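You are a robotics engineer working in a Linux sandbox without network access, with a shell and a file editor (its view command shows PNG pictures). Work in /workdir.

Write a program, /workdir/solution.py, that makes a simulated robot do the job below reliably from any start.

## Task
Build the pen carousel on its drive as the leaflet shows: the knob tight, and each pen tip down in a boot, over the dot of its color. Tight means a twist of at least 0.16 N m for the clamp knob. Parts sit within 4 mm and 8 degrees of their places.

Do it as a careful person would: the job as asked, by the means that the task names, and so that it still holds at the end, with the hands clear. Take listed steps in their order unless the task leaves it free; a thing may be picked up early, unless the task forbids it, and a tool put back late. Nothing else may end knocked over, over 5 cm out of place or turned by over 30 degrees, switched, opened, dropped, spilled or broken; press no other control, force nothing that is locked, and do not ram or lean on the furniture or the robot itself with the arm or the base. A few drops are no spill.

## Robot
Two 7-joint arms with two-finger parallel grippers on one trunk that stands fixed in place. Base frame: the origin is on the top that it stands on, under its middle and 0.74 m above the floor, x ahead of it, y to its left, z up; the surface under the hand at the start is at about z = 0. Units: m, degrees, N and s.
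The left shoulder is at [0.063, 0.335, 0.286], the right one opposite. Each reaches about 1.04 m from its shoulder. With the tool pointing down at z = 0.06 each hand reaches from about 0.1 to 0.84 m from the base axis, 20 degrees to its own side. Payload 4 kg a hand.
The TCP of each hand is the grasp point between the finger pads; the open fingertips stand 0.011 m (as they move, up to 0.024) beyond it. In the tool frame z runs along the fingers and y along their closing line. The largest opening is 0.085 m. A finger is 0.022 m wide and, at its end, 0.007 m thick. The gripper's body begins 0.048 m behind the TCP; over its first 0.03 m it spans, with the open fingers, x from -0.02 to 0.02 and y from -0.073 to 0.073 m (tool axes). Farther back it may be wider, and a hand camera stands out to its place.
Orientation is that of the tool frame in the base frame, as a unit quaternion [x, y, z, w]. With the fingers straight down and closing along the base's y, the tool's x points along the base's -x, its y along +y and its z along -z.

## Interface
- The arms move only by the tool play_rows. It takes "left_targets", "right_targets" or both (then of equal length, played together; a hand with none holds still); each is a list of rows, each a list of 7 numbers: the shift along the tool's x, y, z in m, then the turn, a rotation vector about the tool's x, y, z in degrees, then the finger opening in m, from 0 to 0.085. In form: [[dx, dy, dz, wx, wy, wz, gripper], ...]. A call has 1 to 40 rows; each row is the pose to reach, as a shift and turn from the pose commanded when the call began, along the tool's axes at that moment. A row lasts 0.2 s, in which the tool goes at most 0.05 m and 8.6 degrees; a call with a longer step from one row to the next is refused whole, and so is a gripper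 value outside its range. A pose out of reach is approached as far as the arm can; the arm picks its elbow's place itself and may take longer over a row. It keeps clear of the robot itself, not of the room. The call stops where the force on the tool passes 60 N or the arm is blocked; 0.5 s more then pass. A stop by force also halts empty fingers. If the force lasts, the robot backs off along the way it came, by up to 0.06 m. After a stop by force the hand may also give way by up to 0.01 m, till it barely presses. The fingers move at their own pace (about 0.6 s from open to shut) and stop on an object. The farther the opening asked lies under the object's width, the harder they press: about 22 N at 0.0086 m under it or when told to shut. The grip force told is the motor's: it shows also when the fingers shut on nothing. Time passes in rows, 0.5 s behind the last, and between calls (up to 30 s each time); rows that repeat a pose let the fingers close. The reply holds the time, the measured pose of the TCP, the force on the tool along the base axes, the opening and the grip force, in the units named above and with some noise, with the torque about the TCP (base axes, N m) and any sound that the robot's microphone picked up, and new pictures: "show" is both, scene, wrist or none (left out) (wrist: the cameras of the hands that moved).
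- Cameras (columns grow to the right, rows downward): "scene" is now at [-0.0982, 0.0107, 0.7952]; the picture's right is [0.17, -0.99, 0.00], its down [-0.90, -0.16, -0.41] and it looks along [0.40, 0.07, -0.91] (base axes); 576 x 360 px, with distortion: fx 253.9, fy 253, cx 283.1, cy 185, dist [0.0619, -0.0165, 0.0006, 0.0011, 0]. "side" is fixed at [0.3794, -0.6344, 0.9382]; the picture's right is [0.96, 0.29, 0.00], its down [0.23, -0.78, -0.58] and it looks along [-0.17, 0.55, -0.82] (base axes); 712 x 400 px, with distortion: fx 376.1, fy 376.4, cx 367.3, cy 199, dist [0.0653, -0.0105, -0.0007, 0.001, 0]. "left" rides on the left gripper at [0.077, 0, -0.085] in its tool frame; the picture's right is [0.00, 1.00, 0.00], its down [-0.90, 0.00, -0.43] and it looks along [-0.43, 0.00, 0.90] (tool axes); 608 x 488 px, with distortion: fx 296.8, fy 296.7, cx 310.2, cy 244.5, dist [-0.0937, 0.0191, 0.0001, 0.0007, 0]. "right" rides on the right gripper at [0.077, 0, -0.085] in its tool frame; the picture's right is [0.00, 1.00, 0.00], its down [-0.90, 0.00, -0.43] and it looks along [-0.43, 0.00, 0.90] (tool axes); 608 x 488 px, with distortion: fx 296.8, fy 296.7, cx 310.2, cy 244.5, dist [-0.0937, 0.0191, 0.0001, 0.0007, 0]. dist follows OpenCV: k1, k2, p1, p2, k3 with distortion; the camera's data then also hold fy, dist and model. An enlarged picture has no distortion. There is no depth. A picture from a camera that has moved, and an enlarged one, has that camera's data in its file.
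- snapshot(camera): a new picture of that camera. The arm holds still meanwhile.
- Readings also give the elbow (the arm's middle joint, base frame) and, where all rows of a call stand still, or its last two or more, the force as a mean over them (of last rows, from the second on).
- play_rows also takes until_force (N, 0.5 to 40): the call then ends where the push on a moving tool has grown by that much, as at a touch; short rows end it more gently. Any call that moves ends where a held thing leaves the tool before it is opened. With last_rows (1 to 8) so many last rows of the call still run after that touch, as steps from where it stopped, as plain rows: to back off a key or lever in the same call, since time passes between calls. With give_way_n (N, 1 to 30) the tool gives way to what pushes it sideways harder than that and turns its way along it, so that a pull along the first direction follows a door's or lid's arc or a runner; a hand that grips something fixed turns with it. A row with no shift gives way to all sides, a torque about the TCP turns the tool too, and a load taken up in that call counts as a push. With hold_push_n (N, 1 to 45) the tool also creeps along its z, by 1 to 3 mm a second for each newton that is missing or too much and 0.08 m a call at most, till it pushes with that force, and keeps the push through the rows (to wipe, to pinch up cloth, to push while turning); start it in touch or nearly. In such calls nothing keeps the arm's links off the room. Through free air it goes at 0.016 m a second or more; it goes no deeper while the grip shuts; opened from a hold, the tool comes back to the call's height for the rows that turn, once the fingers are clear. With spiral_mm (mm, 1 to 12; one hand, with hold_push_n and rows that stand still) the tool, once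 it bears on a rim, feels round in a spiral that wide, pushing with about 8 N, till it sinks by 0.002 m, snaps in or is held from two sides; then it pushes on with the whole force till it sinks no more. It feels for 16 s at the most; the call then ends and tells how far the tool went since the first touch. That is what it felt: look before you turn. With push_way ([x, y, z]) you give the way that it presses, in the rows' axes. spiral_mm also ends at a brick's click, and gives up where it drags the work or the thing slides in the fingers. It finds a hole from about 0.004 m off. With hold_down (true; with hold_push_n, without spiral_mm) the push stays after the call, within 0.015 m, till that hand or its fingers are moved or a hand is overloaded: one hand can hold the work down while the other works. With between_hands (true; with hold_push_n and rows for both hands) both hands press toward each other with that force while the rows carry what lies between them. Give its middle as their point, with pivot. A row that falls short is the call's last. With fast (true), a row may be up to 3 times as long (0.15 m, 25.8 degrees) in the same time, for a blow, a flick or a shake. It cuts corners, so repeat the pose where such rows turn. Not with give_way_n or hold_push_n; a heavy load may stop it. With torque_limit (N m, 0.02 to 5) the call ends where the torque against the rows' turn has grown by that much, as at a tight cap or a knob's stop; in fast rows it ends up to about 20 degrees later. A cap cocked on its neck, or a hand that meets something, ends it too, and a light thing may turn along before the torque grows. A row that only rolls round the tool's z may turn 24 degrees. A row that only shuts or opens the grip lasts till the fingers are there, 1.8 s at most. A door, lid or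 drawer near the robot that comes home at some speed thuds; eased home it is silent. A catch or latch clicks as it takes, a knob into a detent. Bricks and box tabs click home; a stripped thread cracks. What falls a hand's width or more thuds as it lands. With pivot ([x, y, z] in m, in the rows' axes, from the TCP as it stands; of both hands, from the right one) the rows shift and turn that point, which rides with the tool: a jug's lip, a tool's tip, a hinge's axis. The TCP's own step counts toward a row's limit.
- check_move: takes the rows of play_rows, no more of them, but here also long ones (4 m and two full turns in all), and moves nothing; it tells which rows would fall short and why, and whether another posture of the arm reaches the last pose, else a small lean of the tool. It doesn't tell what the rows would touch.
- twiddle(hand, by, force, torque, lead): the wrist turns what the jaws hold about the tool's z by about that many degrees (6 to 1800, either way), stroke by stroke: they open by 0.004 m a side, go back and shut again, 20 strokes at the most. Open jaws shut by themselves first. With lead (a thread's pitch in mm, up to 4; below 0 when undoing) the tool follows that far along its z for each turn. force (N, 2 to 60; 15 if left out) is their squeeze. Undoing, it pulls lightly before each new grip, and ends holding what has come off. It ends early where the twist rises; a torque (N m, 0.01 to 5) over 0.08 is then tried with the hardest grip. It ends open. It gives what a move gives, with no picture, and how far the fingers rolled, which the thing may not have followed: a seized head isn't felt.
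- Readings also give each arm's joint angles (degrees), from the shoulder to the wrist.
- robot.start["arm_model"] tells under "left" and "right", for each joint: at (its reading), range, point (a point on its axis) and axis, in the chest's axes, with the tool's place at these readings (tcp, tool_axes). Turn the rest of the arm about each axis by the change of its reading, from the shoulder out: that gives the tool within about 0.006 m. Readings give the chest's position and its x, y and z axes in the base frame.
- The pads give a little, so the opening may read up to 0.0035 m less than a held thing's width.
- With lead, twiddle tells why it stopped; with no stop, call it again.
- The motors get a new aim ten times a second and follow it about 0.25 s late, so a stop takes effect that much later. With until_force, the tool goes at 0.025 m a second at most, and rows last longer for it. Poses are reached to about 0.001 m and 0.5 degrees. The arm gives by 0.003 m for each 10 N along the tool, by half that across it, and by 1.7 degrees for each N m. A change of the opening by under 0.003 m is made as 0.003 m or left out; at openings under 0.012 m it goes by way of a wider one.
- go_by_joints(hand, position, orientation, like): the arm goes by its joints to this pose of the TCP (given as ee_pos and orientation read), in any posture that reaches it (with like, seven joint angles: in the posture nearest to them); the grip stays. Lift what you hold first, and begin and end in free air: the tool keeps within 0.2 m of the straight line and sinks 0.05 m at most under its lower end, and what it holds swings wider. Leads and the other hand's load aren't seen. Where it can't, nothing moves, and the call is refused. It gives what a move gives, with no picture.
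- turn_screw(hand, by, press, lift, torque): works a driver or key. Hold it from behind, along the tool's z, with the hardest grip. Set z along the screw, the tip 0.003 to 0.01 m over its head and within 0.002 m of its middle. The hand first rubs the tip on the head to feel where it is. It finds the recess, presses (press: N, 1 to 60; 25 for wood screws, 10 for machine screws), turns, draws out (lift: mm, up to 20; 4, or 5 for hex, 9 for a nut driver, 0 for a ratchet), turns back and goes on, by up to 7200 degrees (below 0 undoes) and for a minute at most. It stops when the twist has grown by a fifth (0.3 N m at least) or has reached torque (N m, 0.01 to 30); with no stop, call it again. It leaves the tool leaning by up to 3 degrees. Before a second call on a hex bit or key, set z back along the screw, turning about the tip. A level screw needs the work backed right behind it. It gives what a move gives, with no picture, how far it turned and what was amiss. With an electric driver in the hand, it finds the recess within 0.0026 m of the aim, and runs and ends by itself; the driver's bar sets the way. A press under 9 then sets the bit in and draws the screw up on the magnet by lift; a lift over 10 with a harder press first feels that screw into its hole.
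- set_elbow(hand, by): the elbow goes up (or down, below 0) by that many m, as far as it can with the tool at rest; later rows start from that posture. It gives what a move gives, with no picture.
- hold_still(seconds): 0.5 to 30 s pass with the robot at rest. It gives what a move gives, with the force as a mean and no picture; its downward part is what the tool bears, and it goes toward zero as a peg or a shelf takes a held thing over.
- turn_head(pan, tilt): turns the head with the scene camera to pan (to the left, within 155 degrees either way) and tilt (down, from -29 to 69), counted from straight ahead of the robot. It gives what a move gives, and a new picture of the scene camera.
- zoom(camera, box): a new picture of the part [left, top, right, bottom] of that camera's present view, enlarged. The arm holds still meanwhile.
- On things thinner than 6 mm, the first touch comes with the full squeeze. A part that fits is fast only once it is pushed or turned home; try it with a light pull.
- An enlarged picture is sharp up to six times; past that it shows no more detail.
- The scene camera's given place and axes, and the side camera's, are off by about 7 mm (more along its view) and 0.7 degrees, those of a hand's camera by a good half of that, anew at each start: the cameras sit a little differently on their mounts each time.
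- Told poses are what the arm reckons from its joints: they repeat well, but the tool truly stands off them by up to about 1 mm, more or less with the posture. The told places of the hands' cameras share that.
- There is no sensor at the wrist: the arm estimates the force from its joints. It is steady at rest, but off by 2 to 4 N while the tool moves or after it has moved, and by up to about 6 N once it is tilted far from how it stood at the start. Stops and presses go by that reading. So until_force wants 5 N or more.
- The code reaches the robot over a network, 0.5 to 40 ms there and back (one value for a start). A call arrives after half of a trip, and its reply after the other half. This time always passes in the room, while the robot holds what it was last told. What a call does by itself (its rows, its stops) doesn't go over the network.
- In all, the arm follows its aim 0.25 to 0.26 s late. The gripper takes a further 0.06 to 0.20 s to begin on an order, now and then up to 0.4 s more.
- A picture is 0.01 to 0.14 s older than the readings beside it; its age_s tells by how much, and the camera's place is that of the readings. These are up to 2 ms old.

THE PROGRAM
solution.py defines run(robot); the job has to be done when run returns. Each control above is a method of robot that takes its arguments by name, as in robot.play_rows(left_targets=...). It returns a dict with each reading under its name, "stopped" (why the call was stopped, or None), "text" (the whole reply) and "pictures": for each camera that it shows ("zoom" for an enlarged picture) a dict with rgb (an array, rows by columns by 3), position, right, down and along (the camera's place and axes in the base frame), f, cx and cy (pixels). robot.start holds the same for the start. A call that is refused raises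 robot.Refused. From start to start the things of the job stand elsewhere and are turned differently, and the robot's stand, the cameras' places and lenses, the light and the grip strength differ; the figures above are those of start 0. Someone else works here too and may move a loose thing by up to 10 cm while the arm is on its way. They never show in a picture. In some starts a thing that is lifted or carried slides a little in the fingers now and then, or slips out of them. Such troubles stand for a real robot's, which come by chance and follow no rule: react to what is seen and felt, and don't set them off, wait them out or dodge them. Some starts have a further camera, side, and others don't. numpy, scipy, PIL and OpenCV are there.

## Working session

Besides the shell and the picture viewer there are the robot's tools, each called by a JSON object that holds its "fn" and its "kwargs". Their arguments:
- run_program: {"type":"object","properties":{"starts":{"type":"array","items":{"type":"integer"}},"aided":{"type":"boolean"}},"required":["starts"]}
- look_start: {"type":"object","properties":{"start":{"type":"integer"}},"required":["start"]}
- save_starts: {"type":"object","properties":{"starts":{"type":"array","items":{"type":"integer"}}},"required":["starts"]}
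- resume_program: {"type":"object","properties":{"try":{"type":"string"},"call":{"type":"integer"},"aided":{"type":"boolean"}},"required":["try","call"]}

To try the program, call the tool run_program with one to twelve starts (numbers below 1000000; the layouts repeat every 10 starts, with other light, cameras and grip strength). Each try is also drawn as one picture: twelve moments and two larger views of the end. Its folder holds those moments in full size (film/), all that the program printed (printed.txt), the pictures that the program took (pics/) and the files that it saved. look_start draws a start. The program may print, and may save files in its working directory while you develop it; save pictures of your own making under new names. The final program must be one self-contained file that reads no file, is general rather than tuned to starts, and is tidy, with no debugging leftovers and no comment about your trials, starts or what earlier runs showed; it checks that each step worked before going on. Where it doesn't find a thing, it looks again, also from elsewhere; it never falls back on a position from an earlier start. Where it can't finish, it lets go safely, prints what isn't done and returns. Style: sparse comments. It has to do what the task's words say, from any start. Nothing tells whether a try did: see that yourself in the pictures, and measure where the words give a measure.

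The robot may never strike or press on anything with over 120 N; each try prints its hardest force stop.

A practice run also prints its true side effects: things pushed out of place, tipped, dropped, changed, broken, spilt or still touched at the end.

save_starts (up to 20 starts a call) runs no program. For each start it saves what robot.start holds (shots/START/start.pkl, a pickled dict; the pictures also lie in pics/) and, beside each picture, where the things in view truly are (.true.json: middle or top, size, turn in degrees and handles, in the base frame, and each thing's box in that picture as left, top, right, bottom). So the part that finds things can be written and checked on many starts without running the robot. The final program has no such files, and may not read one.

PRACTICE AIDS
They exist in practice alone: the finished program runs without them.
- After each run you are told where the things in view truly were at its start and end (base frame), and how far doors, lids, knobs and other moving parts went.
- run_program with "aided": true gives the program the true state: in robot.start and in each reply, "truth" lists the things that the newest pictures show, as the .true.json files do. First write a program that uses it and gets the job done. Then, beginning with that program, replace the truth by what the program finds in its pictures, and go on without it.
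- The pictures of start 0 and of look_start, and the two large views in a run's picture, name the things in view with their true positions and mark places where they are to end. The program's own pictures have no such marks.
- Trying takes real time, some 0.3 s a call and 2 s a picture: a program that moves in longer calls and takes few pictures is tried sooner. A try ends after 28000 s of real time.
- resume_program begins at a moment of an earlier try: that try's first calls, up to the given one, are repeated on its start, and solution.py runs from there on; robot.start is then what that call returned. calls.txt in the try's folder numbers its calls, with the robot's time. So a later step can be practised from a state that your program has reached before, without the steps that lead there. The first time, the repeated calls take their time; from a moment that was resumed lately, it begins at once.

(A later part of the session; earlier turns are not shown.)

```bash
cd /workdir && ls && wc -l src/*.py && cat mk.sh t3.py devlog.py
```

```text
__pycache__
base.py
cal011.pkl
cal1.py
cal5.npy
dev.py
devlog.py
k0.py
lg.py
m1.py
meas.py
mk.sh
mont.py
pics
runs
shots
sim.py
solution.py
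src
start0
t1.py
t2.py
t3.py
tr.sh
v
x1.py
x10.py
x2.py
x3.py
x4.py
x5.py
x6.py
x7.py
x8.py
x9.py
y1.py
y2.py
y3.py
y4.py
y5.py
  110 src/a_geom.py
   80 src/b_room.py
  180 src/c_view.py
  286 src/d_parts.py
  195 src/e_arm.py
  181 src/f_survey.py
  137 src/g_plan.py
  225 src/h_job.py
 1394 total
#!/bin/sh
cat src/*.py devlog.py ${1:-t3.py} > solution.py && python -m py_compile solution.py
def run(robot):
    import traceback
    robot = Spy(robot); job = Builder(robot)
    try: job.build()
    except Exception as e:
        print('END', repr(e), [(f.name, f.lineno) for f in traceback.extract_tb(e.__traceback__)])
    finally: dump()


# ---- development only
import pickle, time as _time
np.set_printoptions(precision=4, suppress=True, linewidth=200)
LOG = []
class Spy:
    def __init__(s, robot):
        s.r = robot; s.Refused = robot.Refused; s.start = dict(robot.start); s.n = 0; s.t = s.start.get('clock', 0); s.last = s.start
        if 'arm_model' not in s.start or 'left' not in s.start.get('pictures', {}) or 'right' not in s.start.get('pictures', {}):
            z = pickle.load(open('/workdir/shots/0/start.pkl', 'rb'))
            s.start['arm_model'] = z['arm_model']; s.start['pictures'] = z['pictures']
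        SPY.append(s); s.f = open('trace.txt', 'w'); s.truth = s.start.get('truth')
    def say(s, *a):
        _print(*a, file=s.f); s.f.flush()
    def __getattr__(s, name):
        def call(**kw):
            try: o = getattr(s.r, name)(**kw)
            except s.Refused as e:
                s.say('   REFUSED', name, {k: np.round(v, 3) for k, v in kw.items() if k in ('position', 'like')}, e); raise
            s.n += 1
            h = kw.get('hand') or kw.get('camera') or ('left' if 'left_targets' in kw else 'right')
            if o.get('truth'): s.truth = o['truth']
            if name in ('zoom', 'snapshot'):
                pic = dict(o['pictures'].get('zoom') or o['pictures'][h])
                pic['rgb'] = cv2.imencode('.png', pic['rgb'])[1]
                LOG.append(dict(n=s.n, hand=h, pic=pic, truth=o.get('truth'), read={k[len(h) + 1:]: v for k, v in s.last.items() if k.startswith(h)}))
                s.say(s.n, name, h[0], kw.get('box'), '#', len(LOG) - 1)
            else:
                s.last = o; dt = o['clock'] - s.t; s.t = o['clock']
                opt = {k: v for k, v in kw.items() if k not in ('hand', 'left_targets', 'right_targets', 'position', 'orientation', 'like')}
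                rows = kw.get(h + '_targets')
                s.say(s.n, name[:4], h[0], '%.0f+%.1f' % (s.t, dt), np.array(o[h + '_ee_pos']), 'q', np.round(o[h + '_joint angles']).astype(int), 'F', o[h + '_ft_force'], 'w', o[h + '_width'], o[h + '_finger_force'],
                      (len(rows), np.round(np.array(rows[-1])[[0, 1, 2, 6]] * 1000, 1).tolist()) if rows else '', opt or '', o['stopped'] or '',
                      *[l for l in o['text'].split('\n') if l and not l.startswith(('clock', 'left_', 'right_', 'chest', 'head', 'stopped')) and 'joints allow' not in l])
            return o
        return call
_print = print
def print(*a):
    if not SPY or str(a[0]).startswith(('TROUBLE', 'Not', 'END', 'Done')): _print(*(([SPY[0].n] if SPY else []) + list(a)))
    if SPY: SPY[0].say('##', *a)
SPY = []
def dump(): pickle.dump(LOG, open('log.pkl', 'wb'))
```

```bash
cd /workdir && cat src/a_geom.py src/b_room.py src/c_view.py
```

```text
import math
from collections import namedtuple

import cv2
import numpy as np
from scipy import ndimage
from scipy.optimize import least_squares, linear_sum_assignment
from scipy.sparse.csgraph import dijkstra
from scipy.spatial.transform import Rotation

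UP = np.array([0.0, 0.0, 1.0])


def rot(axis, degrees):
    """Rotation matrices about one axis; degrees may be an array."""
    a = np.radians(np.asarray(degrees, float))
    i = "xyz".index(axis)
    j, k = (i + 1) % 3, (i + 2) % 3
    m = np.zeros(a.shape + (3, 3))
    m[..., i, i] = 1
    m[..., j, j] = m[..., k, k] = np.cos(a)
    m[..., k, j] = np.sin(a)
    m[..., j, k] = -np.sin(a)
    return m


def tool_axes(azimuth, tilt=0.0, roll=0.0):
    """Fingers down, camera side toward azimuth; a tilt below 0 swings the fingertips that way."""
    return rot("z", azimuth) @ rot("x", roll) @ rot("y", tilt) @ np.diag([1.0, -1.0, -1.0])


def heading(degrees):
    a = np.radians(np.asarray(degrees, float))
    return np.stack([np.cos(a), np.sin(a), np.zeros_like(a)], -1)


def bearing(v):
    return np.degrees(np.arctan2(v[..., 1], v[..., 0]))


def wrap(degrees, period=360.0):
    return (degrees + period / 2) % period - period / 2


def unit(v):
    return v / np.maximum(np.linalg.norm(v, axis=-1, keepdims=True), 1e-12)


def at_height(p, z):
    return np.array([p[0], p[1], z], float)


def apart(a, b):
    return float(np.hypot(a[0] - b[0], a[1] - b[1]))


class Kinematics:
    """The arm as a ball joint, an elbow and a ball joint."""

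    def __init__(self, model, chest):
        points, axes = np.array(model["point"]), np.array(model["axis"])
        tcp, frame = np.array(model["tcp"]), np.array(model["tool_axes"]).T
        for j, angle in enumerate(model["at"]):
            back = Rotation.from_rotvec(-axes[j] * angle, degrees=True).as_matrix()
            points[j + 1:] = (points[j + 1:] - points[j]) @ back.T + points[j]
            axes[j + 1:] = axes[j + 1:] @ back.T
            tcp, frame = back @ (tcp - points[j]) + points[j], back @ frame
        self.sign = np.sign(axes.sum(1))
        self.shoulder = np.array([points[0, 0], points[0, 1], points[1, 2]]) + chest
        self.length = np.diff([points[1, 2], points[3, 2], points[5, 2], tcp[2]])
        self.frame = np.round(frame)
        self.range = np.array(model["range"])

    def forward(self, q):
        """Elbow, wrist, TCP and tool axes."""
        a = q * self.sign
        m = rot("z", a[..., 0]) @ rot("y", a[..., 1]) @ rot("z", a[..., 2])
        elbow = self.shoulder + m[..., 2] * self.length[0]
        m = m @ rot("y", a[..., 3])
        wrist = elbow + m[..., 2] * self.length[1]
        m = m @ rot("z", a[..., 4]) @ rot("y", a[..., 5]) @ rot("z", a[..., 6])
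        return elbow, wrist, wrist + m[..., 2] * self.length[2], m @ self.frame

    def inverse(self, p, axes, swivel):
        """Joint angles with the elbow that far from its highest place, and their room to the limits."""
        upper, fore, hand = self.length
        reach = p - hand * axes[..., 2] - self.shoulder
        far = np.linalg.norm(reach, axis=-1, keepdims=True)
        way = reach / far
        along = (upper ** 2 - fore ** 2 + far ** 2) / (2 * far)
        out = np.sqrt(np.maximum(upper ** 2 - along ** 2, 1e-8))
        top = unit(UP - way * way[..., 2:])
        s = np.radians(np.asarray(swivel, float))[..., None]
        elbow = along * way + out * (np.cos(s) * top + np.sin(s) * np.cross(way, top))
        z, lower = unit(elbow), unit(reach - elbow)
        y = unit(np.cross(z, lower))
        m = np.stack([np.cross(y, z), y, z], -1)
        bend = np.degrees(np.arccos(np.clip((z * lower).sum(-1), -1, 1))) * (along < upper)[..., 0]
        rest = np.swapaxes(m @ rot("y", bend), -1, -2) @ axes @ self.frame.T
        a1, a2, a3 = self.ball(m, 2)
        a5, a6, a7 = self.ball(rest, 0)
        q = np.stack([a1, a2, a3, bend, a5, a6, a7], -1) * self.sign
        return q, np.minimum(q - self.range[:, 0], self.range[:, 1] - q)

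    @staticmethod
    def ball(m, least):
        """The z-y-z angles of m, on the branch with the angle of that index within 90 degrees."""
        a = np.degrees([np.arctan2(m[..., 1, 2], m[..., 0, 2]), np.arccos(np.clip(m[..., 2, 2], -1, 1)),
                        np.arctan2(m[..., 2, 1], -m[..., 2, 0])])
        return np.where(np.abs(a[least]) > 90, [wrap(a[0] + 180), -a[1], wrap(a[2] + 180)], a)


LENS = np.array([0.077, 0.0, -0.085])
LENS_AXES = np.array([[0, 1, 0], [-0.903, 0, -0.43], [-0.43, 0, 0.903]])
CELL = 0.004
GRID = np.stack(np.meshgrid(np.arange(-0.2, 0.9, CELL), np.arange(-0.8, 0.8, CELL), [0.0], indexing="ij"), -1)[:, :, 0]


def fingertip(opening):
    """How far the fingertips stand beyond the TCP."""
    return math.sqrt(0.057 ** 2 - (opening / 2 - 0.0055) ** 2) - 0.0323


def hand_balls(opening):
    """Balls (x, y, z, radius) in the tool frame that make up the gripper and its camera."""
    tip, y = fingertip(opening), opening / 2
    side = [(x, y + 0.0035, tip - z, 0.0035) for x in (-0.008, 0, 0.008) for z in (0.003, 0.009, 0.016, 0.024, 0.033)]
    side += [(x, y + 0.0085, tip - z, 0.005) for x in (-0.0065, 0, 0.0065) for z in (0.0115, 0.02, 0.03)]
    side += [(0, y + out, -0.031, 0.015) for out in (0.014, 0.022)]
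    side += [(0, out, -z, 0.023) for out, z in ((0.018, 0.07), (0.018, 0.085), (0.05, 0.062), (0.05, 0.08))]
    body = [(0, 0, -z, 0.05) for z in (0.125, 0.165, 0.21, 0.26)]
    body += [(-0.036, 0, -0.103, 0.026), (0.055, 0, -0.11, 0.026), (0.083, 0, -0.1, 0.028)]
    return np.vstack([side, np.array(side) * [1, -1, 1, 1], body])


def posed(balls, p, axes):
    centres = p[..., None, :] + balls[:, :3] @ np.swapaxes(axes, -1, -2)
    return np.concatenate([centres, np.broadcast_to(balls[:, 3:], centres.shape[:-1] + (1,))], -1)


def block(centre, top, radius=0.0, half=(0.0, 0.0), yaw=0.0):
    """An upright prism on a rectangle that is grown by radius."""
    return centre[0], centre[1], yaw, half[0], half[1], radius, top


def outside(prism, points):
    """Horizontal distance of points from a block, below 0 within its rounding."""
    x, y, yaw, length, width, radius, _ = prism
    c, s = math.cos(math.radians(yaw)), math.sin(math.radians(yaw))
    dx, dy = points[..., 0] - x, points[..., 1] - y
    return np.hypot(np.maximum(np.abs(c * dx + s * dy) - length, 0),
                    np.maximum(np.abs(c * dy - s * dx) - width, 0)) - radius


def rim(prism, z):
    x, y, yaw, length, width, radius, _ = prism
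    corners = np.array([[i * length, j * width, 0] for i in (-1, 1) for j in (-1, 1)])
    return [x, y, z] + (corners[:, None] + radius * heading(np.arange(0, 360, 30))).reshape(-1, 3) @ rot("z", yaw).T


class Room:
    """What stands where: the robot's own posts, the fixtures, the parts, and all ground not seen to be free."""

    def __init__(self):
        self.posts, self.fixtures, self.parts = [], [], []
        self.wall = 0.5
        self.to_unknown = np.zeros(GRID.shape[:2])
        self.unknown_top = 0.2

    def blocks(self, skip=None):
        return self.fixtures + [b for part in self.parts if part is not skip for b in part.blocks()]

    def free_radius(self, points):
        cells = (points[..., :2] - GRID[0, 0, :2]) / CELL
        return ndimage.map_coordinates(self.to_unknown, cells.reshape(-1, 2).T, order=1).reshape(cells.shape[:-1])

    def gaps(self, balls, skip=None):
        """Distance of each ball from the nearest thing, up to 0.05."""
        flat = balls.reshape(-1, 4)
        z, radius = flat[:, 2], flat[:, 3]
        gap = np.hypot(self.free_radius(flat), np.maximum(z - self.unknown_top, 0))
        gap = np.minimum(gap, np.minimum(self.wall - flat[:, 1], radius + 0.05))
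        for prisms in (self.posts, self.blocks(skip)):
            low = np.flatnonzero(z - radius < max([b[6] for b in prisms], default=0) + 0.05)
            near, least = flat[low], gap[low]
            for prism in prisms:
                across, over = outside(prism, near), near[:, 2] - prism[6]
                least = np.minimum(least, np.hypot(np.maximum(across, 0), np.maximum(over, 0)))
            gap[low] = least
        return (gap - radius).reshape(balls.shape[:-1])


DRIVE_TOP, DOT_RING, DOT_RADIUS = 0.0263, 0.067, 0.0075


def patch(centre, half, step):
    """Points of a level square, indexed by x and y."""
    line = np.arange(-round(half / step), round(half / step) + 1) * step
    return np.stack(np.meshgrid(line, line, [0.0], indexing="ij"), -1)[:, :, 0] + centre


def sample(image, pixels, border=0):
    flat = np.asarray(pixels, np.float32).reshape(-1, pixels.shape[-2], 2)
    values = cv2.remap(image, flat, None, cv2.INTER_LINEAR, borderValue=(border,) * 4)
    return values.reshape(pixels.shape[:-1] + image.shape[2:])


class View:
    """An enlarged picture of a hand camera; mount corrects the told place of the camera."""

    def __init__(self, picture, offset, mount, hand):
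        self.rgb = np.asarray(picture["rgb"], np.float32)
        told = np.array([picture[key] for key in ("right", "down", "along")]).T
        self.told = picture["position"] - offset, Rotation.from_matrix(told).as_matrix()
        self.focal, self.middle = picture["f"], np.array([picture["cx"], picture["cy"]])
        self.hand = hand
        self.soft = cv2.GaussianBlur(np.sqrt(self.rgb + 6), (0, 0), 1.0)
        self.grain = max(float(np.median(np.linalg.norm(self.soft[2:] - self.soft[:-2], axis=-1))), 0.04)
        self.correct(mount)

    def correct(self, mount):
        place, axes = self.told
        self.place, self.axes = place + axes @ mount[:3], axes @ Rotation.from_rotvec(mount[3:]).as_matrix()

    def depth(self, points):
        return np.maximum((points - self.place) @ self.axes[:, 2], 1e-3)

    def pixel(self, points):
        return (points - self.place) @ self.axes[:, :2] * (self.focal / self.depth(points))[..., None] + self.middle

    def ground(self, pixels, z):
        rays = (np.asarray(pixels) - self.middle) / self.focal @ self.axes[:, :2].T + self.axes[:, 2]
        return self.place + rays * ((z - self.place[2]) / np.minimum(rays[..., 2:], -0.05))

    def at(self, image, points):
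        return sample(image, self.pixel(points))

    def outline(self, points):
        return cv2.convexHull(np.clip(self.pixel(points), -1e4, 1e4).astype(np.float32))[:, 0]

    def unhidden(self, solids):
        """1 where neither the hand nor one of these convex sets of points shows."""
        seen = np.ones(self.rgb.shape[:2], np.uint8)
        for points in solids:
            points = points[self.depth(points) > 0.03]
            if len(points) > 2:
                cv2.fillConvexPoly(seen, np.round(self.outline(points)).astype(np.int32), 0)
        balls = self.hand[self.depth(self.hand[:, :3]) > 0.08]
        for pixel, radius in zip(self.pixel(balls[:, :3]), (balls[:, 3] + 0.0015) / self.depth(balls[:, :3])):
            cv2.circle(seen, tuple(np.round(pixel).astype(int).tolist()), int(radius * self.focal), 0, -1)
        return seen.astype(np.float32)


def dot_places(drive):
    """The dots of a drive at (x, y, z, yaw)."""
    return drive[:3] + DOT_RING * heading(drive[3] + 45 * np.arange(8))


def spot_drive(view):
    """The likeliest ring of eight dots on a white plate, and how clear it is."""
    step = 0.0015
    points = patch(view.ground(np.array(view.rgb.shape[1::-1]) / 2, DRIVE_TOP), min(0.24, 110 / view.focal), step)
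    pale = view.at(view.rgb.min(2), points)
    radius = np.linalg.norm(patch(0, 0.012, step), axis=-1)
    core, rim = [cv2.filter2D(pale, -1, (k / k.sum()).astype(np.float32))
                 for k in (radius < 0.0055, (radius > 0.0085) & (radius < 0.0115))]
    dot = np.clip((rim - core) / (rim + 20), 0, 0.5)
    best = (0.0, None)
    for yaw in np.arange(-22.5, 22.5, 2.5):
        shifts = np.round(DOT_RING / step * heading(yaw + 45 * np.arange(8))[:, :2]).astype(int)
        score = np.sort([np.roll(dot, tuple(-s), (0, 1)) for s in shifts], 0)[:3].mean(0)
        cell = np.unravel_index(score.argmax(), score.shape)
        if score[cell] > best[0]:
            best = float(score[cell]), np.append(points[cell], yaw)
    return best


def find_dots(view, drive):
    """Number, pixel, colour and the plate's colour for each dot that shows whole."""
    found = []
    for k, place in enumerate(dot_places(drive)):
        points = patch(place, 0.016, 0.00025)
        rgb = view.at(view.rgb, points)
        pale = cv2.GaussianBlur(rgb.min(2), (0, 0), 1.5)
        white, dark = np.percentile(pale, 70), np.median(pale[52:77, 52:77])
        labels = ndimage.label(pale < (white + dark) / 2)[0]
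        inside = labels == labels[64, 64]
        if not labels[64, 64] or dark > 0.75 * white:
            continue
        middle = points[inside].mean(0)
        radius = np.linalg.norm(points - middle, axis=-1)
        size = math.sqrt(inside.sum() / math.pi) * 0.00025
        if abs(size - DOT_RADIUS) < 0.0007 and radius[inside].max() < size + 0.0007:
            plate = np.median(rgb[(radius > 0.009) & (radius < 0.011)], 0)
            found.append((k, view.pixel(middle), np.median(rgb[radius < 0.005], 0), plate))
    return found


def calibrate(views, drive):
    """Fits the drive's pose and the camera's mount to the dots in several views; also gives these and the error."""
    def pose(x):
        return np.array([x[0], x[1], DRIVE_TOP, x[2]])

    def errors(x):
        misses = [x[3:] / 0.08]
        for view, found in dots:
            view.correct(x[3:])
            places = dot_places(pose(x))[[dot[0] for dot in found]]
            off = view.pixel(places) - [dot[1] for dot in found]
            misses.append((off * view.depth(places)[:, None] / view.focal).ravel() * 1000)
        return np.concatenate(misses)

    x = np.r_[drive[[0, 1, 3]], np.zeros(6)]
    guesses = [np.append(spot[:3], x[2] + wrap(spot[3] - x[2], 45)) if score > 0.25 else drive
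               for score, spot in map(spot_drive, views)]
    for _ in range(2):
        dots = [(view, found) for view, found in zip(views, map(find_dots, views, guesses)) if len(found) >= 4]
        fit = least_squares(errors, x, x_scale=[1, 1, 500] + [1] * 6, loss="soft_l1", f_scale=0.5)
        x, guesses = fit.x, [pose(fit.x)] * len(views)
        for view in views:
            view.correct(x[3:])
    return pose(x), x[3:], [dot for _, found in dots for dot in found], float(np.sqrt(np.mean(fit.fun ** 2)))


def chroma(rgb):
    """Log colour ratios as complex numbers: the angle is the hue."""
    red, green, blue = np.moveaxis(np.log(rgb + 3), -1, 0)
    return red - green + 1j * (blue - green)


def ramp(value, start, end):
    return np.clip((value - start) / (end - start), 0, 1).astype(np.float32)


def mismatch(colour, others):
    """How unlike a colour is to each of the others, all relative to the mat's brightness."""
    a, b = chroma(60 * np.asarray(colour)), chroma(60 * np.asarray(others))
    hue = np.abs(np.angle(a / (b + 1e-6))) * np.minimum(np.minimum(np.abs(a), np.abs(b)), 1)
    brightness = np.log((np.max(colour) + 0.15) / (np.max(others, -1) + 0.15))
    return np.sqrt((1.5 * hue) ** 2 + (0.4 * (np.abs(a) - np.abs(b))) ** 2 + (0.5 * brightness) ** 2)


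class Palette:
    """How one camera shows the drive's plate, its dots and the mat."""

    def __init__(self, survey, dots):
        plate = np.median([dot[3] / dot[3].mean() for dot in dots if dot[3].max() < 250] or [np.ones(3)], 0)
        self.balance = (1 / plate).astype(np.float32)
        pixels = chroma(np.array([view.rgb[::8, ::8] for view in survey]) * self.balance)
        self.mat = complex(np.median(pixels.real), np.median(pixels.imag))
        self.dots = 2.6 * np.array([np.median([dot[2] / dot[3] for dot in dots if dot[0] == k], 0) for k in range(8)])

    def read(self, view):
        """Adds to a view how far each pixel is mat, its colour relative to the mat's brightness, and its tint."""
        rgb = cv2.GaussianBlur(view.rgb, (0, 0), max(0.8, view.focal / 900)) * self.balance
        tone = chroma(rgb)
        along = tone / self.mat
        plain = (np.abs(along.real - 1) < 0.6) & (np.abs(along.imag) < 0.3)
        small = cv2.resize(np.dstack([plain, plain * along.real, plain * rgb.mean(2)]).astype(np.float32), (38, 30),
                           interpolation=cv2.INTER_AREA)
        small = cv2.GaussianBlur(small, (0, 0), view.focal / 300) + 0.02 * small.mean((0, 1)) + [1e-5, 1e-5, 8e-4]
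        local = cv2.resize(small[..., 1:] / small[..., :1], rgb.shape[1::-1])
        level = along.real / local[..., 0]
        view.mat = ramp(level, 0.3, 0.65) * ramp(level, 2.0, 1.55) * ramp(np.abs(along.imag), 0.7, 0.35)
        view.dots, view.relative = self.dots, (rgb / local[..., 1:]).astype(np.float32)
        vivid, light = ramp(np.abs(tone + 0.05 - 0.13j), 0.33, 0.6), ramp(view.relative.mean(2), 0.85, 1.35)
        hue = np.angle(tone)
        tint = np.dstack([vivid * np.cos(hue), vivid * np.sin(hue), (1 - vivid) * (1 - light), (1 - vivid) * light])
        view.wood = ramp(np.cos(hue + 0.85), 0.7, 0.85) * ramp(np.abs(tone), 0.15, 0.25)
        view.tint = (unit(tint) * (1 - view.mat)[..., None]).astype(np.float32)
```

```bash
cd /workdir && cat src/d_parts.py
```

```text
SOCKETS = 42 * heading(45 * np.arange(8))[:, :2]
# A part is made of frusta (x, y, low, low radius, high, high radius) in mm, from the middle of its bottom.
SHAPES = {name: np.array(frusta) / 1000 for name, frusta in {
    "wheel": [(0, 0, 0, 55, 4, 55), (0, 0, 4, 14, 24, 14)] + [(x, y, 4, 10.5, 12, 10.5) for x, y in SOCKETS],
    "boot": [(0, 0, 0, 7.6, 18.7, 7.9)],
    "sleeve": [(0, 0, 0, 12.5, 17, 12.5)],
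    "guide": [(0, 0, 0, 33, 4, 33), (0, 0, 4, 14, 20, 14)] + [(x, y, 0, 11, 5, 11) for x, y in SOCKETS],
    "knob": [(0, 0, 0, 7.5, 12, 7.5), (0, 0, 12, 14.6, 24, 14.6)],
    "pen": [(0, 0, 0, 0.6, 11.7, 3.1), (0, 0, 11.7, 3.1, 16.7, 6), (0, 0, 16.7, 6, 33, 6), (0, 0, 33, 8.2, 36, 8.2),
            (0, 0, 36, 6, 55, 6)]}.items()}
# Further sharp rims (x, y, height, radius) in mm.
RIMS = {"boot": [(0, 0, 17.7, 4.8)], "sleeve": [(0, 0, 17, 8.9)], "guide": [(x, y, 5, 7.3) for x, y in SOCKETS]}
ROUND = heading(np.arange(0, 360, 7.5))


def lying(way):
    """Axes of a part whose top points along a bearing."""
    return rot("z", way) @ rot("y", 90)


class Part:
    def __init__(self, kind, p, axes, score=1.0):
        self.kind, self.p, self.axes, self.score = kind, np.array(p, float), axes, score
        self.shape = SHAPES[kind]
        self.height = self.shape[:, 4].max()
        self.support, self.fitted, self.unlike, self.dot = 0.0, False, None, None

    def along(self, distance):
        return self.p + distance * self.axes[:, 2]

    @property
    def middle(self):
        return self.along(self.height / 2)

    @property
    def upright(self):
        return self.axes[2, 2] > 0.9

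    def place(self, points):
        return self.p + points @ self.axes.T

    def solids(self):
        """The two rims of each frustum."""
        return [self.place(np.vstack([[x, y, low] + r * ROUND, [x, y, high] + s * ROUND]))
                for x, y, low, r, high, s in self.shape]

    def blocks(self):
        flat = math.hypot(*self.axes[:2, 2])
        prisms = []
        for x, y, low, r, high, s in self.shape:
            a, b = self.place(np.array([[x, y, low], [x, y, high]]))
            radius = max(r, s) if flat < 0.7 else (r + s) / 2
            top = max(a[2], b[2]) + radius * flat
            half, rounding = (apart(a, b) / 2, radius * (flat > 0.7)), radius * (flat <= 0.7)
            prisms.append(block((a + b) / 2, top, rounding, half, bearing(b - a)))
        return prisms

    def balls(self):
        balls = [(x, y, z, max(r, s)) for x, y, low, r, high, s in self.shape if r < 0.03
                 for z in np.linspace(low, high, 5)[1::2]]
        return np.column_stack([self.place(np.array(balls)[:, :3]), np.array(balls)[:, 3]])

    def core(self):
        """Points well inside the part."""
        return self.place(np.array([[x, y, z] + 0.6 * min(r, s) * way for x, y, low, r, high, s in self.shape
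                                    for z in np.linspace(low, high, 5)[1::2] for way in ROUND[::12]]))

    def overlaps(self, other):
        return apart(self.middle, other.middle) < 0.11 and any(
            (outside(prism, b.core()) <= 0).any() for a, b in ((self, other), (other, self)) for prism in a.blocks())

    def moved(self, p, axes):
        """The part carried along with a frame."""
        part = Part(self.kind, p + axes @ self.p, axes @ self.axes, self.score)
        part.unlike, part.dot = self.unlike, self.dot
        return part


def ring(radius, near, far, count=16, centre=(0, 0)):
    """Template points (x, y, height on the near side, height on the far side) in mm."""
    return [(centre[0] + x, centre[1] + y, near, far) for x, y, _ in radius * heading(np.arange(count) * 360 / count)]


def strip(xs, ys, z):
    return [(x, y, z, z) for x in xs for y in ys]


# Kind, its points of one colour, those round them, turns to try, and its tint.
TEMPLATES = [
    ("wheel", ring(50, 2, 4) + ring(28, 4, 4, 8), ring(61, 0, 4, 24), [0], (-0.1, 0.4, 1, 0)),
    ("guide", ring(28, 4, 4) + [p for c in SOCKETS for p in ring(8.7, 5, 5, 4, c)], ring(57, 0, 5, 24) + ring(42, 2, 2, 8),
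     np.arange(0, 45, 5), (0, 0, 0, 1)),
    ("pen", strip(np.linspace(-11, 25, 10), (-3.5, 0, 3.5), 8.5) + strip([7], (-6.5, 6.5), 8.5),
     strip((-15, -9, -3, 1, 14, 20, 25), (-9.5, 9.5), 8.5) + strip((-24, -19, 31, 33), (-4, 0, 4), 8.5),
     np.arange(0, 360, 12), None),
    ("knob", ring(12, 11, 24) + ring(6, 24, 24, 6), ring(18.5, 6, 24), [0], (-0.1, 0.4, 1, 0)),
    ("sleeve", ring(10.7, 17, 17), ring(15.5, 0, 17) + ring(5, 17, 17, 8), [0], (0, 0, 0.3, 1)),
    ("boot", ring(6.3, 3, 19, 8) + ring(6.7, 19, 19, 8), ring(11, 0, 19), [0], (1, -0.12, 0, 0))]


def template_points(view, centres, points, turn):
    points = np.array(points) / 1000
    offsets = points[:, :2] @ rot("z", turn)[:2, :2].T
    far = (centres[:, :2] - view.place[:2]) @ offsets.T > 0
    return centres[:, None] + np.dstack([np.broadcast_to(offsets, far.shape + (2,)), np.where(far, points[:, 3], points[:, 2])])


def match(view, seen, centres, kind, inner, outer, turn, tint):
    """How well the template fits at each centre: one colour within, and others, mostly mat, round it."""
    pixels = [view.pixel(template_points(view, centres, points, turn)) for points in (inner, outer)]
    shown = [sample(seen, where) for where in pixels]
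    tints = [sample(view.tint, where) for where in pixels]
    own = unit((tints[0] * shown[0][..., None]).sum(1))
    within, around = [(np.clip(np.einsum("ijk,ik->ij", t, own), 0, 1) * s).sum(1) / (s.sum(1) + 1e-6)
                      for t, s in zip(tints, shown)]
    on_mat = (sample(view.mat, pixels[1]) * shown[1]).sum(1) / (shown[1].sum(1) + 1e-6)
    score = within - around - 0.4 * (1 - shown[0].mean(1)) - 0.15 * (1 - shown[1].mean(1)) - np.maximum(0.45 - on_mat, 0) * 2
    if kind == "pen":
        tip = view.pixel(template_points(view, centres, strip((-23, -20.5, -18), [0], 7), turn))
        metal = np.maximum(1 - sample(view.mat, tip), 0.6 * (1 - sample(seen, tip)))
        return score - 0.25 * (1 - metal.mean(1))
    return score - 2 * np.maximum(0.8 - own @ unit(np.array(tint)), 0)


def detect(view, seen, prisms):
    """Possible parts on the mat, outside these blocks."""
    step = 0.0015
    points = patch(view.ground(np.array(view.rgb.shape[1::-1]) / 2, 0), min(0.28, 150 / view.focal), step)
    free = np.all([outside(prism, points) > 0.002 for prism in prisms], 0)
    solid = view.at((1 - view.mat) * seen, points + 0.008 * UP)
    bulk = ndimage.uniform_filter(solid, 31)
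    near = ndimage.binary_closing(solid > 0.5, iterations=7) & (bulk < 0.85)
    lattice = np.indices(solid.shape)
    found = []
    for kind, inner, outer, turns, tint in TEMPLATES:
        if len(SHAPES[kind]) > 8:
            cells = np.argwhere(free & (bulk > 0.75) & (ndimage.uniform_filter(solid, 85) < 0.85) & (lattice % 2 == 0).all(0))
        else:
            cells = np.argwhere(free & near & ((lattice.sum(0) % 2 == 0) | (len(turns) == 1)))
        if not len(cells):
            continue
        centres = points[tuple(cells.T)]
        scores = np.array([match(view, seen, centres, kind, inner, outer, turn, tint) for turn in turns])
        best = scores.max(0)
        while best.max() > 0.55:
            i = best.argmax()
            turn = turns[scores[:, i].argmax()]
            if kind == "pen":
                found.append(Part(kind, centres[i] + 0.0082 * UP - 0.0275 * heading(turn), lying(turn), best[i]))
            else:
                found.append(Part(kind, centres[i], rot("z", turn), best[i]))
            best[np.linalg.norm(centres - centres[i], axis=1) < 1.3 * SHAPES[kind][:, 3].max()] = 0
    return found


def edges(view, part):
    """Points and directions of the part's edges that it doesn't hide itself."""
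    eye = part.axes.T @ (view.place - part.p)
    points, ways, owners = [], [], []

    def add(places, directions, owner):
        points.append(places)
        ways.append(np.broadcast_to(directions, places.shape))
        owners.extend([owner] * len(places))

    def add_rim(x, y, z, radius, owner):
        angles = np.linspace(0, 360, int(min(radius, 0.03) * 4000) + 4, endpoint=False)
        add([x, y, z] + radius * heading(angles), heading(angles + 90), owner)

    for i, (x, y, low, r, high, s) in enumerate(part.shape):
        add_rim(x, y, low, r, i)
        add_rim(x, y, high, s, i)
        toward = eye - [x, y, low]
        spread = math.degrees(math.acos(np.clip((r + (s - r) / (high - low) * toward[2]) / math.hypot(*toward[:2]), -1, 1)))
        for way in heading(bearing(toward) + np.array([-spread, spread])) if spread > 45 else []:
            a, b = [x, y, low] + r * way, [x, y, high] + s * way
            add(np.linspace(a, b, int((high - low) / 0.0012) + 2)[1:-1], unit(b - a), i)
    for x, y, z, radius in np.reshape(RIMS.get(part.kind, []), (-1, 4)) / 1000 if eye[2] > abs(eye[0]) + abs(eye[1]) else []:
        add_rim(x, y, z, radius, -1)
    for angle in (0, 90, 180, 270) if len(part.shape) > 8 else []:
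        side = heading(angle + 90)
        add(part.height * UP + 0.00615 * heading(angle) + np.linspace(-0.005, 0.005, 9)[:, None] * side, side, -1)
    points, ways, owners = np.vstack(points), np.vstack(ways), np.array(owners)
    rays = points[:, None] + unit(eye - points)[:, None] * np.array([0, 0.5, 1, 2, 4, 7, 11, 16, 22, 30])[:, None] / 1000
    hidden = np.zeros(len(points), bool)
    for i, (x, y, low, r, high, s) in enumerate(part.shape):
        z = rays[..., 2]
        radius = r + (s - r) * np.clip((z - low) / (high - low), 0, 1)
        depth = np.minimum(radius - np.hypot(rays[..., 0] - x, rays[..., 1] - y), np.minimum(z - low, high - z))
        hidden |= (owners >= 0) & ((depth > 0.0001).any(1) | ((depth[:, 0] > -0.0001) & (owners != i)))
    return part.place(points[~hidden]), ways[~hidden] @ part.axes.T


def edge_profiles(view, seen, points, ways, reach):
    """The points that show, their normals in the picture, and the edge strength at steps along these."""
    pixels = view.pixel(points)
    tangents = unit(view.pixel(points + 1e-4 * ways) - pixels)
    shown = sample(seen, pixels[None])[0] > 0.99
    points, pixels, tangents = points[shown], pixels[shown], tangents[shown]
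    normals = tangents[:, ::-1] * [1, -1]
    steps = np.linspace(-1, 1, 33) * reach
    if len(points) < 12:
        return points, normals, steps, None
    lines = pixels[:, None] + normals[:, None] * steps[:, None]
    slope = sum(sample(view.soft, lines + (normals + k * tangents)[:, None])
                - sample(view.soft, lines + (k * tangents - normals)[:, None]) for k in (-1.5, 0, 1.5))
    return points, normals, steps, np.linalg.norm(slope, axis=-1) / (3 * view.grain) * (sample(seen, lines) > 0.99)


def fit_edges(view, seen, model, shifts, turns, pivot, reaches=(0.004, 0.002, 0.001, 0.0007)):
    """The shift and turn that lay a model's edges on those of the picture, and the share of them that agree."""
    p, axes, support = np.zeros(3), np.eye(3), 0.0
    scale = view.focal / view.depth(pivot)
    for reach in reaches:
        reach = max(reach * scale, 3)
        points, normals, steps, strength = edge_profiles(view, seen, *model(p, axes), reach)
        if strength is None:
            return p, axes, 0.0
        centre = p + axes @ pivot
        motions = [np.broadcast_to(v, points.shape) for v in shifts] + [np.cross(w, points - centre) for w in turns]
        slopes = np.array([((view.pixel(points + 1e-4 * m) - view.pixel(points)) * normals).sum(1) for m in motions]).T / 1e-4
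        peaks = (strength >= ndimage.maximum_filter1d(strength, 3, axis=1)) * strength ** 2 / (strength ** 2 + 16)
        peaks[:, [0, -1]] = 0
        x = np.zeros(len(motions))
        for width in reach * np.array([0.7, 0.5, 0.35, 0.25, 0.2, 0.2]):
            weights = peaks * np.exp(-0.5 * ((steps - (slopes @ x)[:, None]) / max(width, 0.8)) ** 2)
            weights /= weights.sum(1, keepdims=True) + 0.1
            stiff = np.diag([0.01] * len(shifts) + [2e-5] * len(turns)) * scale ** 2
            x = np.linalg.solve(slopes.T * weights.sum(1) @ slopes + stiff, slopes.T @ weights @ steps)
        turn = Rotation.from_rotvec(x[len(shifts):] @ np.reshape(turns, (-1, 3))).as_matrix()
        p, axes = centre + x[:len(shifts)] @ np.array(shifts) + turn @ (p - centre), turn @ axes
        near = np.abs(steps - (slopes @ x)[:, None]) < max(0.0005 * scale, 1.1)
        support = float((peaks * near).max(1).mean())
    return p, axes, support


def fit_part(view, seen, part, shifts, turns, pivot, **options):
    p, axes, support = fit_edges(view, seen, lambda *pose: edges(view, part.moved(*pose)), shifts, turns, pivot, **options)
    part = part.moved(p, axes)
    part.support = support
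    return part


def turned_to_fit(view, seen, part):
    """A wheel or guide turned so that its sockets and its square hole lie on those in the picture."""
    def strength(angle):
        points, ways = edges(view, Part(part.kind, part.p, part.axes @ rot("z", angle)))
        off_axis = np.abs(np.linalg.norm(np.cross(points - part.p, part.axes[:, 2]), axis=1) - 0.042) < 0.0112
        profiles = edge_profiles(view, seen, points[off_axis], ways[off_axis], 1.5)[3]
        return 0 if profiles is None else np.minimum(profiles.max(1), 6).mean()

    angle = max(np.arange(0, 45, 1.5), key=strength)
    round_hole = [part.place(part.height * UP + 0.0072 * heading(angle + a + np.arange(0, 360, 90))) for a in (0, 45)]
    flats, corners = [view.at(view.rgb, points[None]).mean() for points in round_hole]
    return Part(part.kind, part.p, part.axes @ rot("z", angle + 45 * (flats < corners)), part.score)


def refine(view, seen, part):
    """A part that rests on something level, fitted to its edges."""
    level = np.eye(3)[:2]
    if not part.upright:
        tips = [unit(np.cross(UP, part.axes[:, 2]))] if part.kind == "pen" else []
        return fit_part(view, seen, part, level, [UP] + tips, part.along(part.height * 0.627))
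    if len(part.shape) < 8:
        return fit_part(view, seen, part, level, [], part.middle)
    part = turned_to_fit(view, seen, fit_part(view, seen, part, level, [], part.middle, reaches=(0.004, 0.002)))
    return fit_part(view, seen, part, level, [UP], part.middle, reaches=(0.002, 0.001, 0.0007))


def unlike_dots(view, seen, pen):
    """How unlike the pen's body is to each dot."""
    points = pen.along(np.linspace(0.019, 0.052, 24)[:, None])[:, None] + np.outer([-0.003, 0, 0.003], pen.axes[:, 1])
    shown = view.at(seen, points) > 0.99
    return mismatch(np.median(view.at(view.relative, points)[shown], 0), view.dots) if shown.any() else np.ones(8)


def pick_out(candidates):
    """The best candidates that don't overlap; a large part outweighs the small ones that it explains."""
    bonus = {"wheel": 0.3, "guide": 0.3, "pen": 0.12, "knob": 0.1}
    parts = []
    for part in sorted(candidates, key=lambda c: -c.score - bonus.get(c.kind, 0)):
        if not any(part.overlaps(other) for other in parts):
            parts.append(part)
    return parts
```

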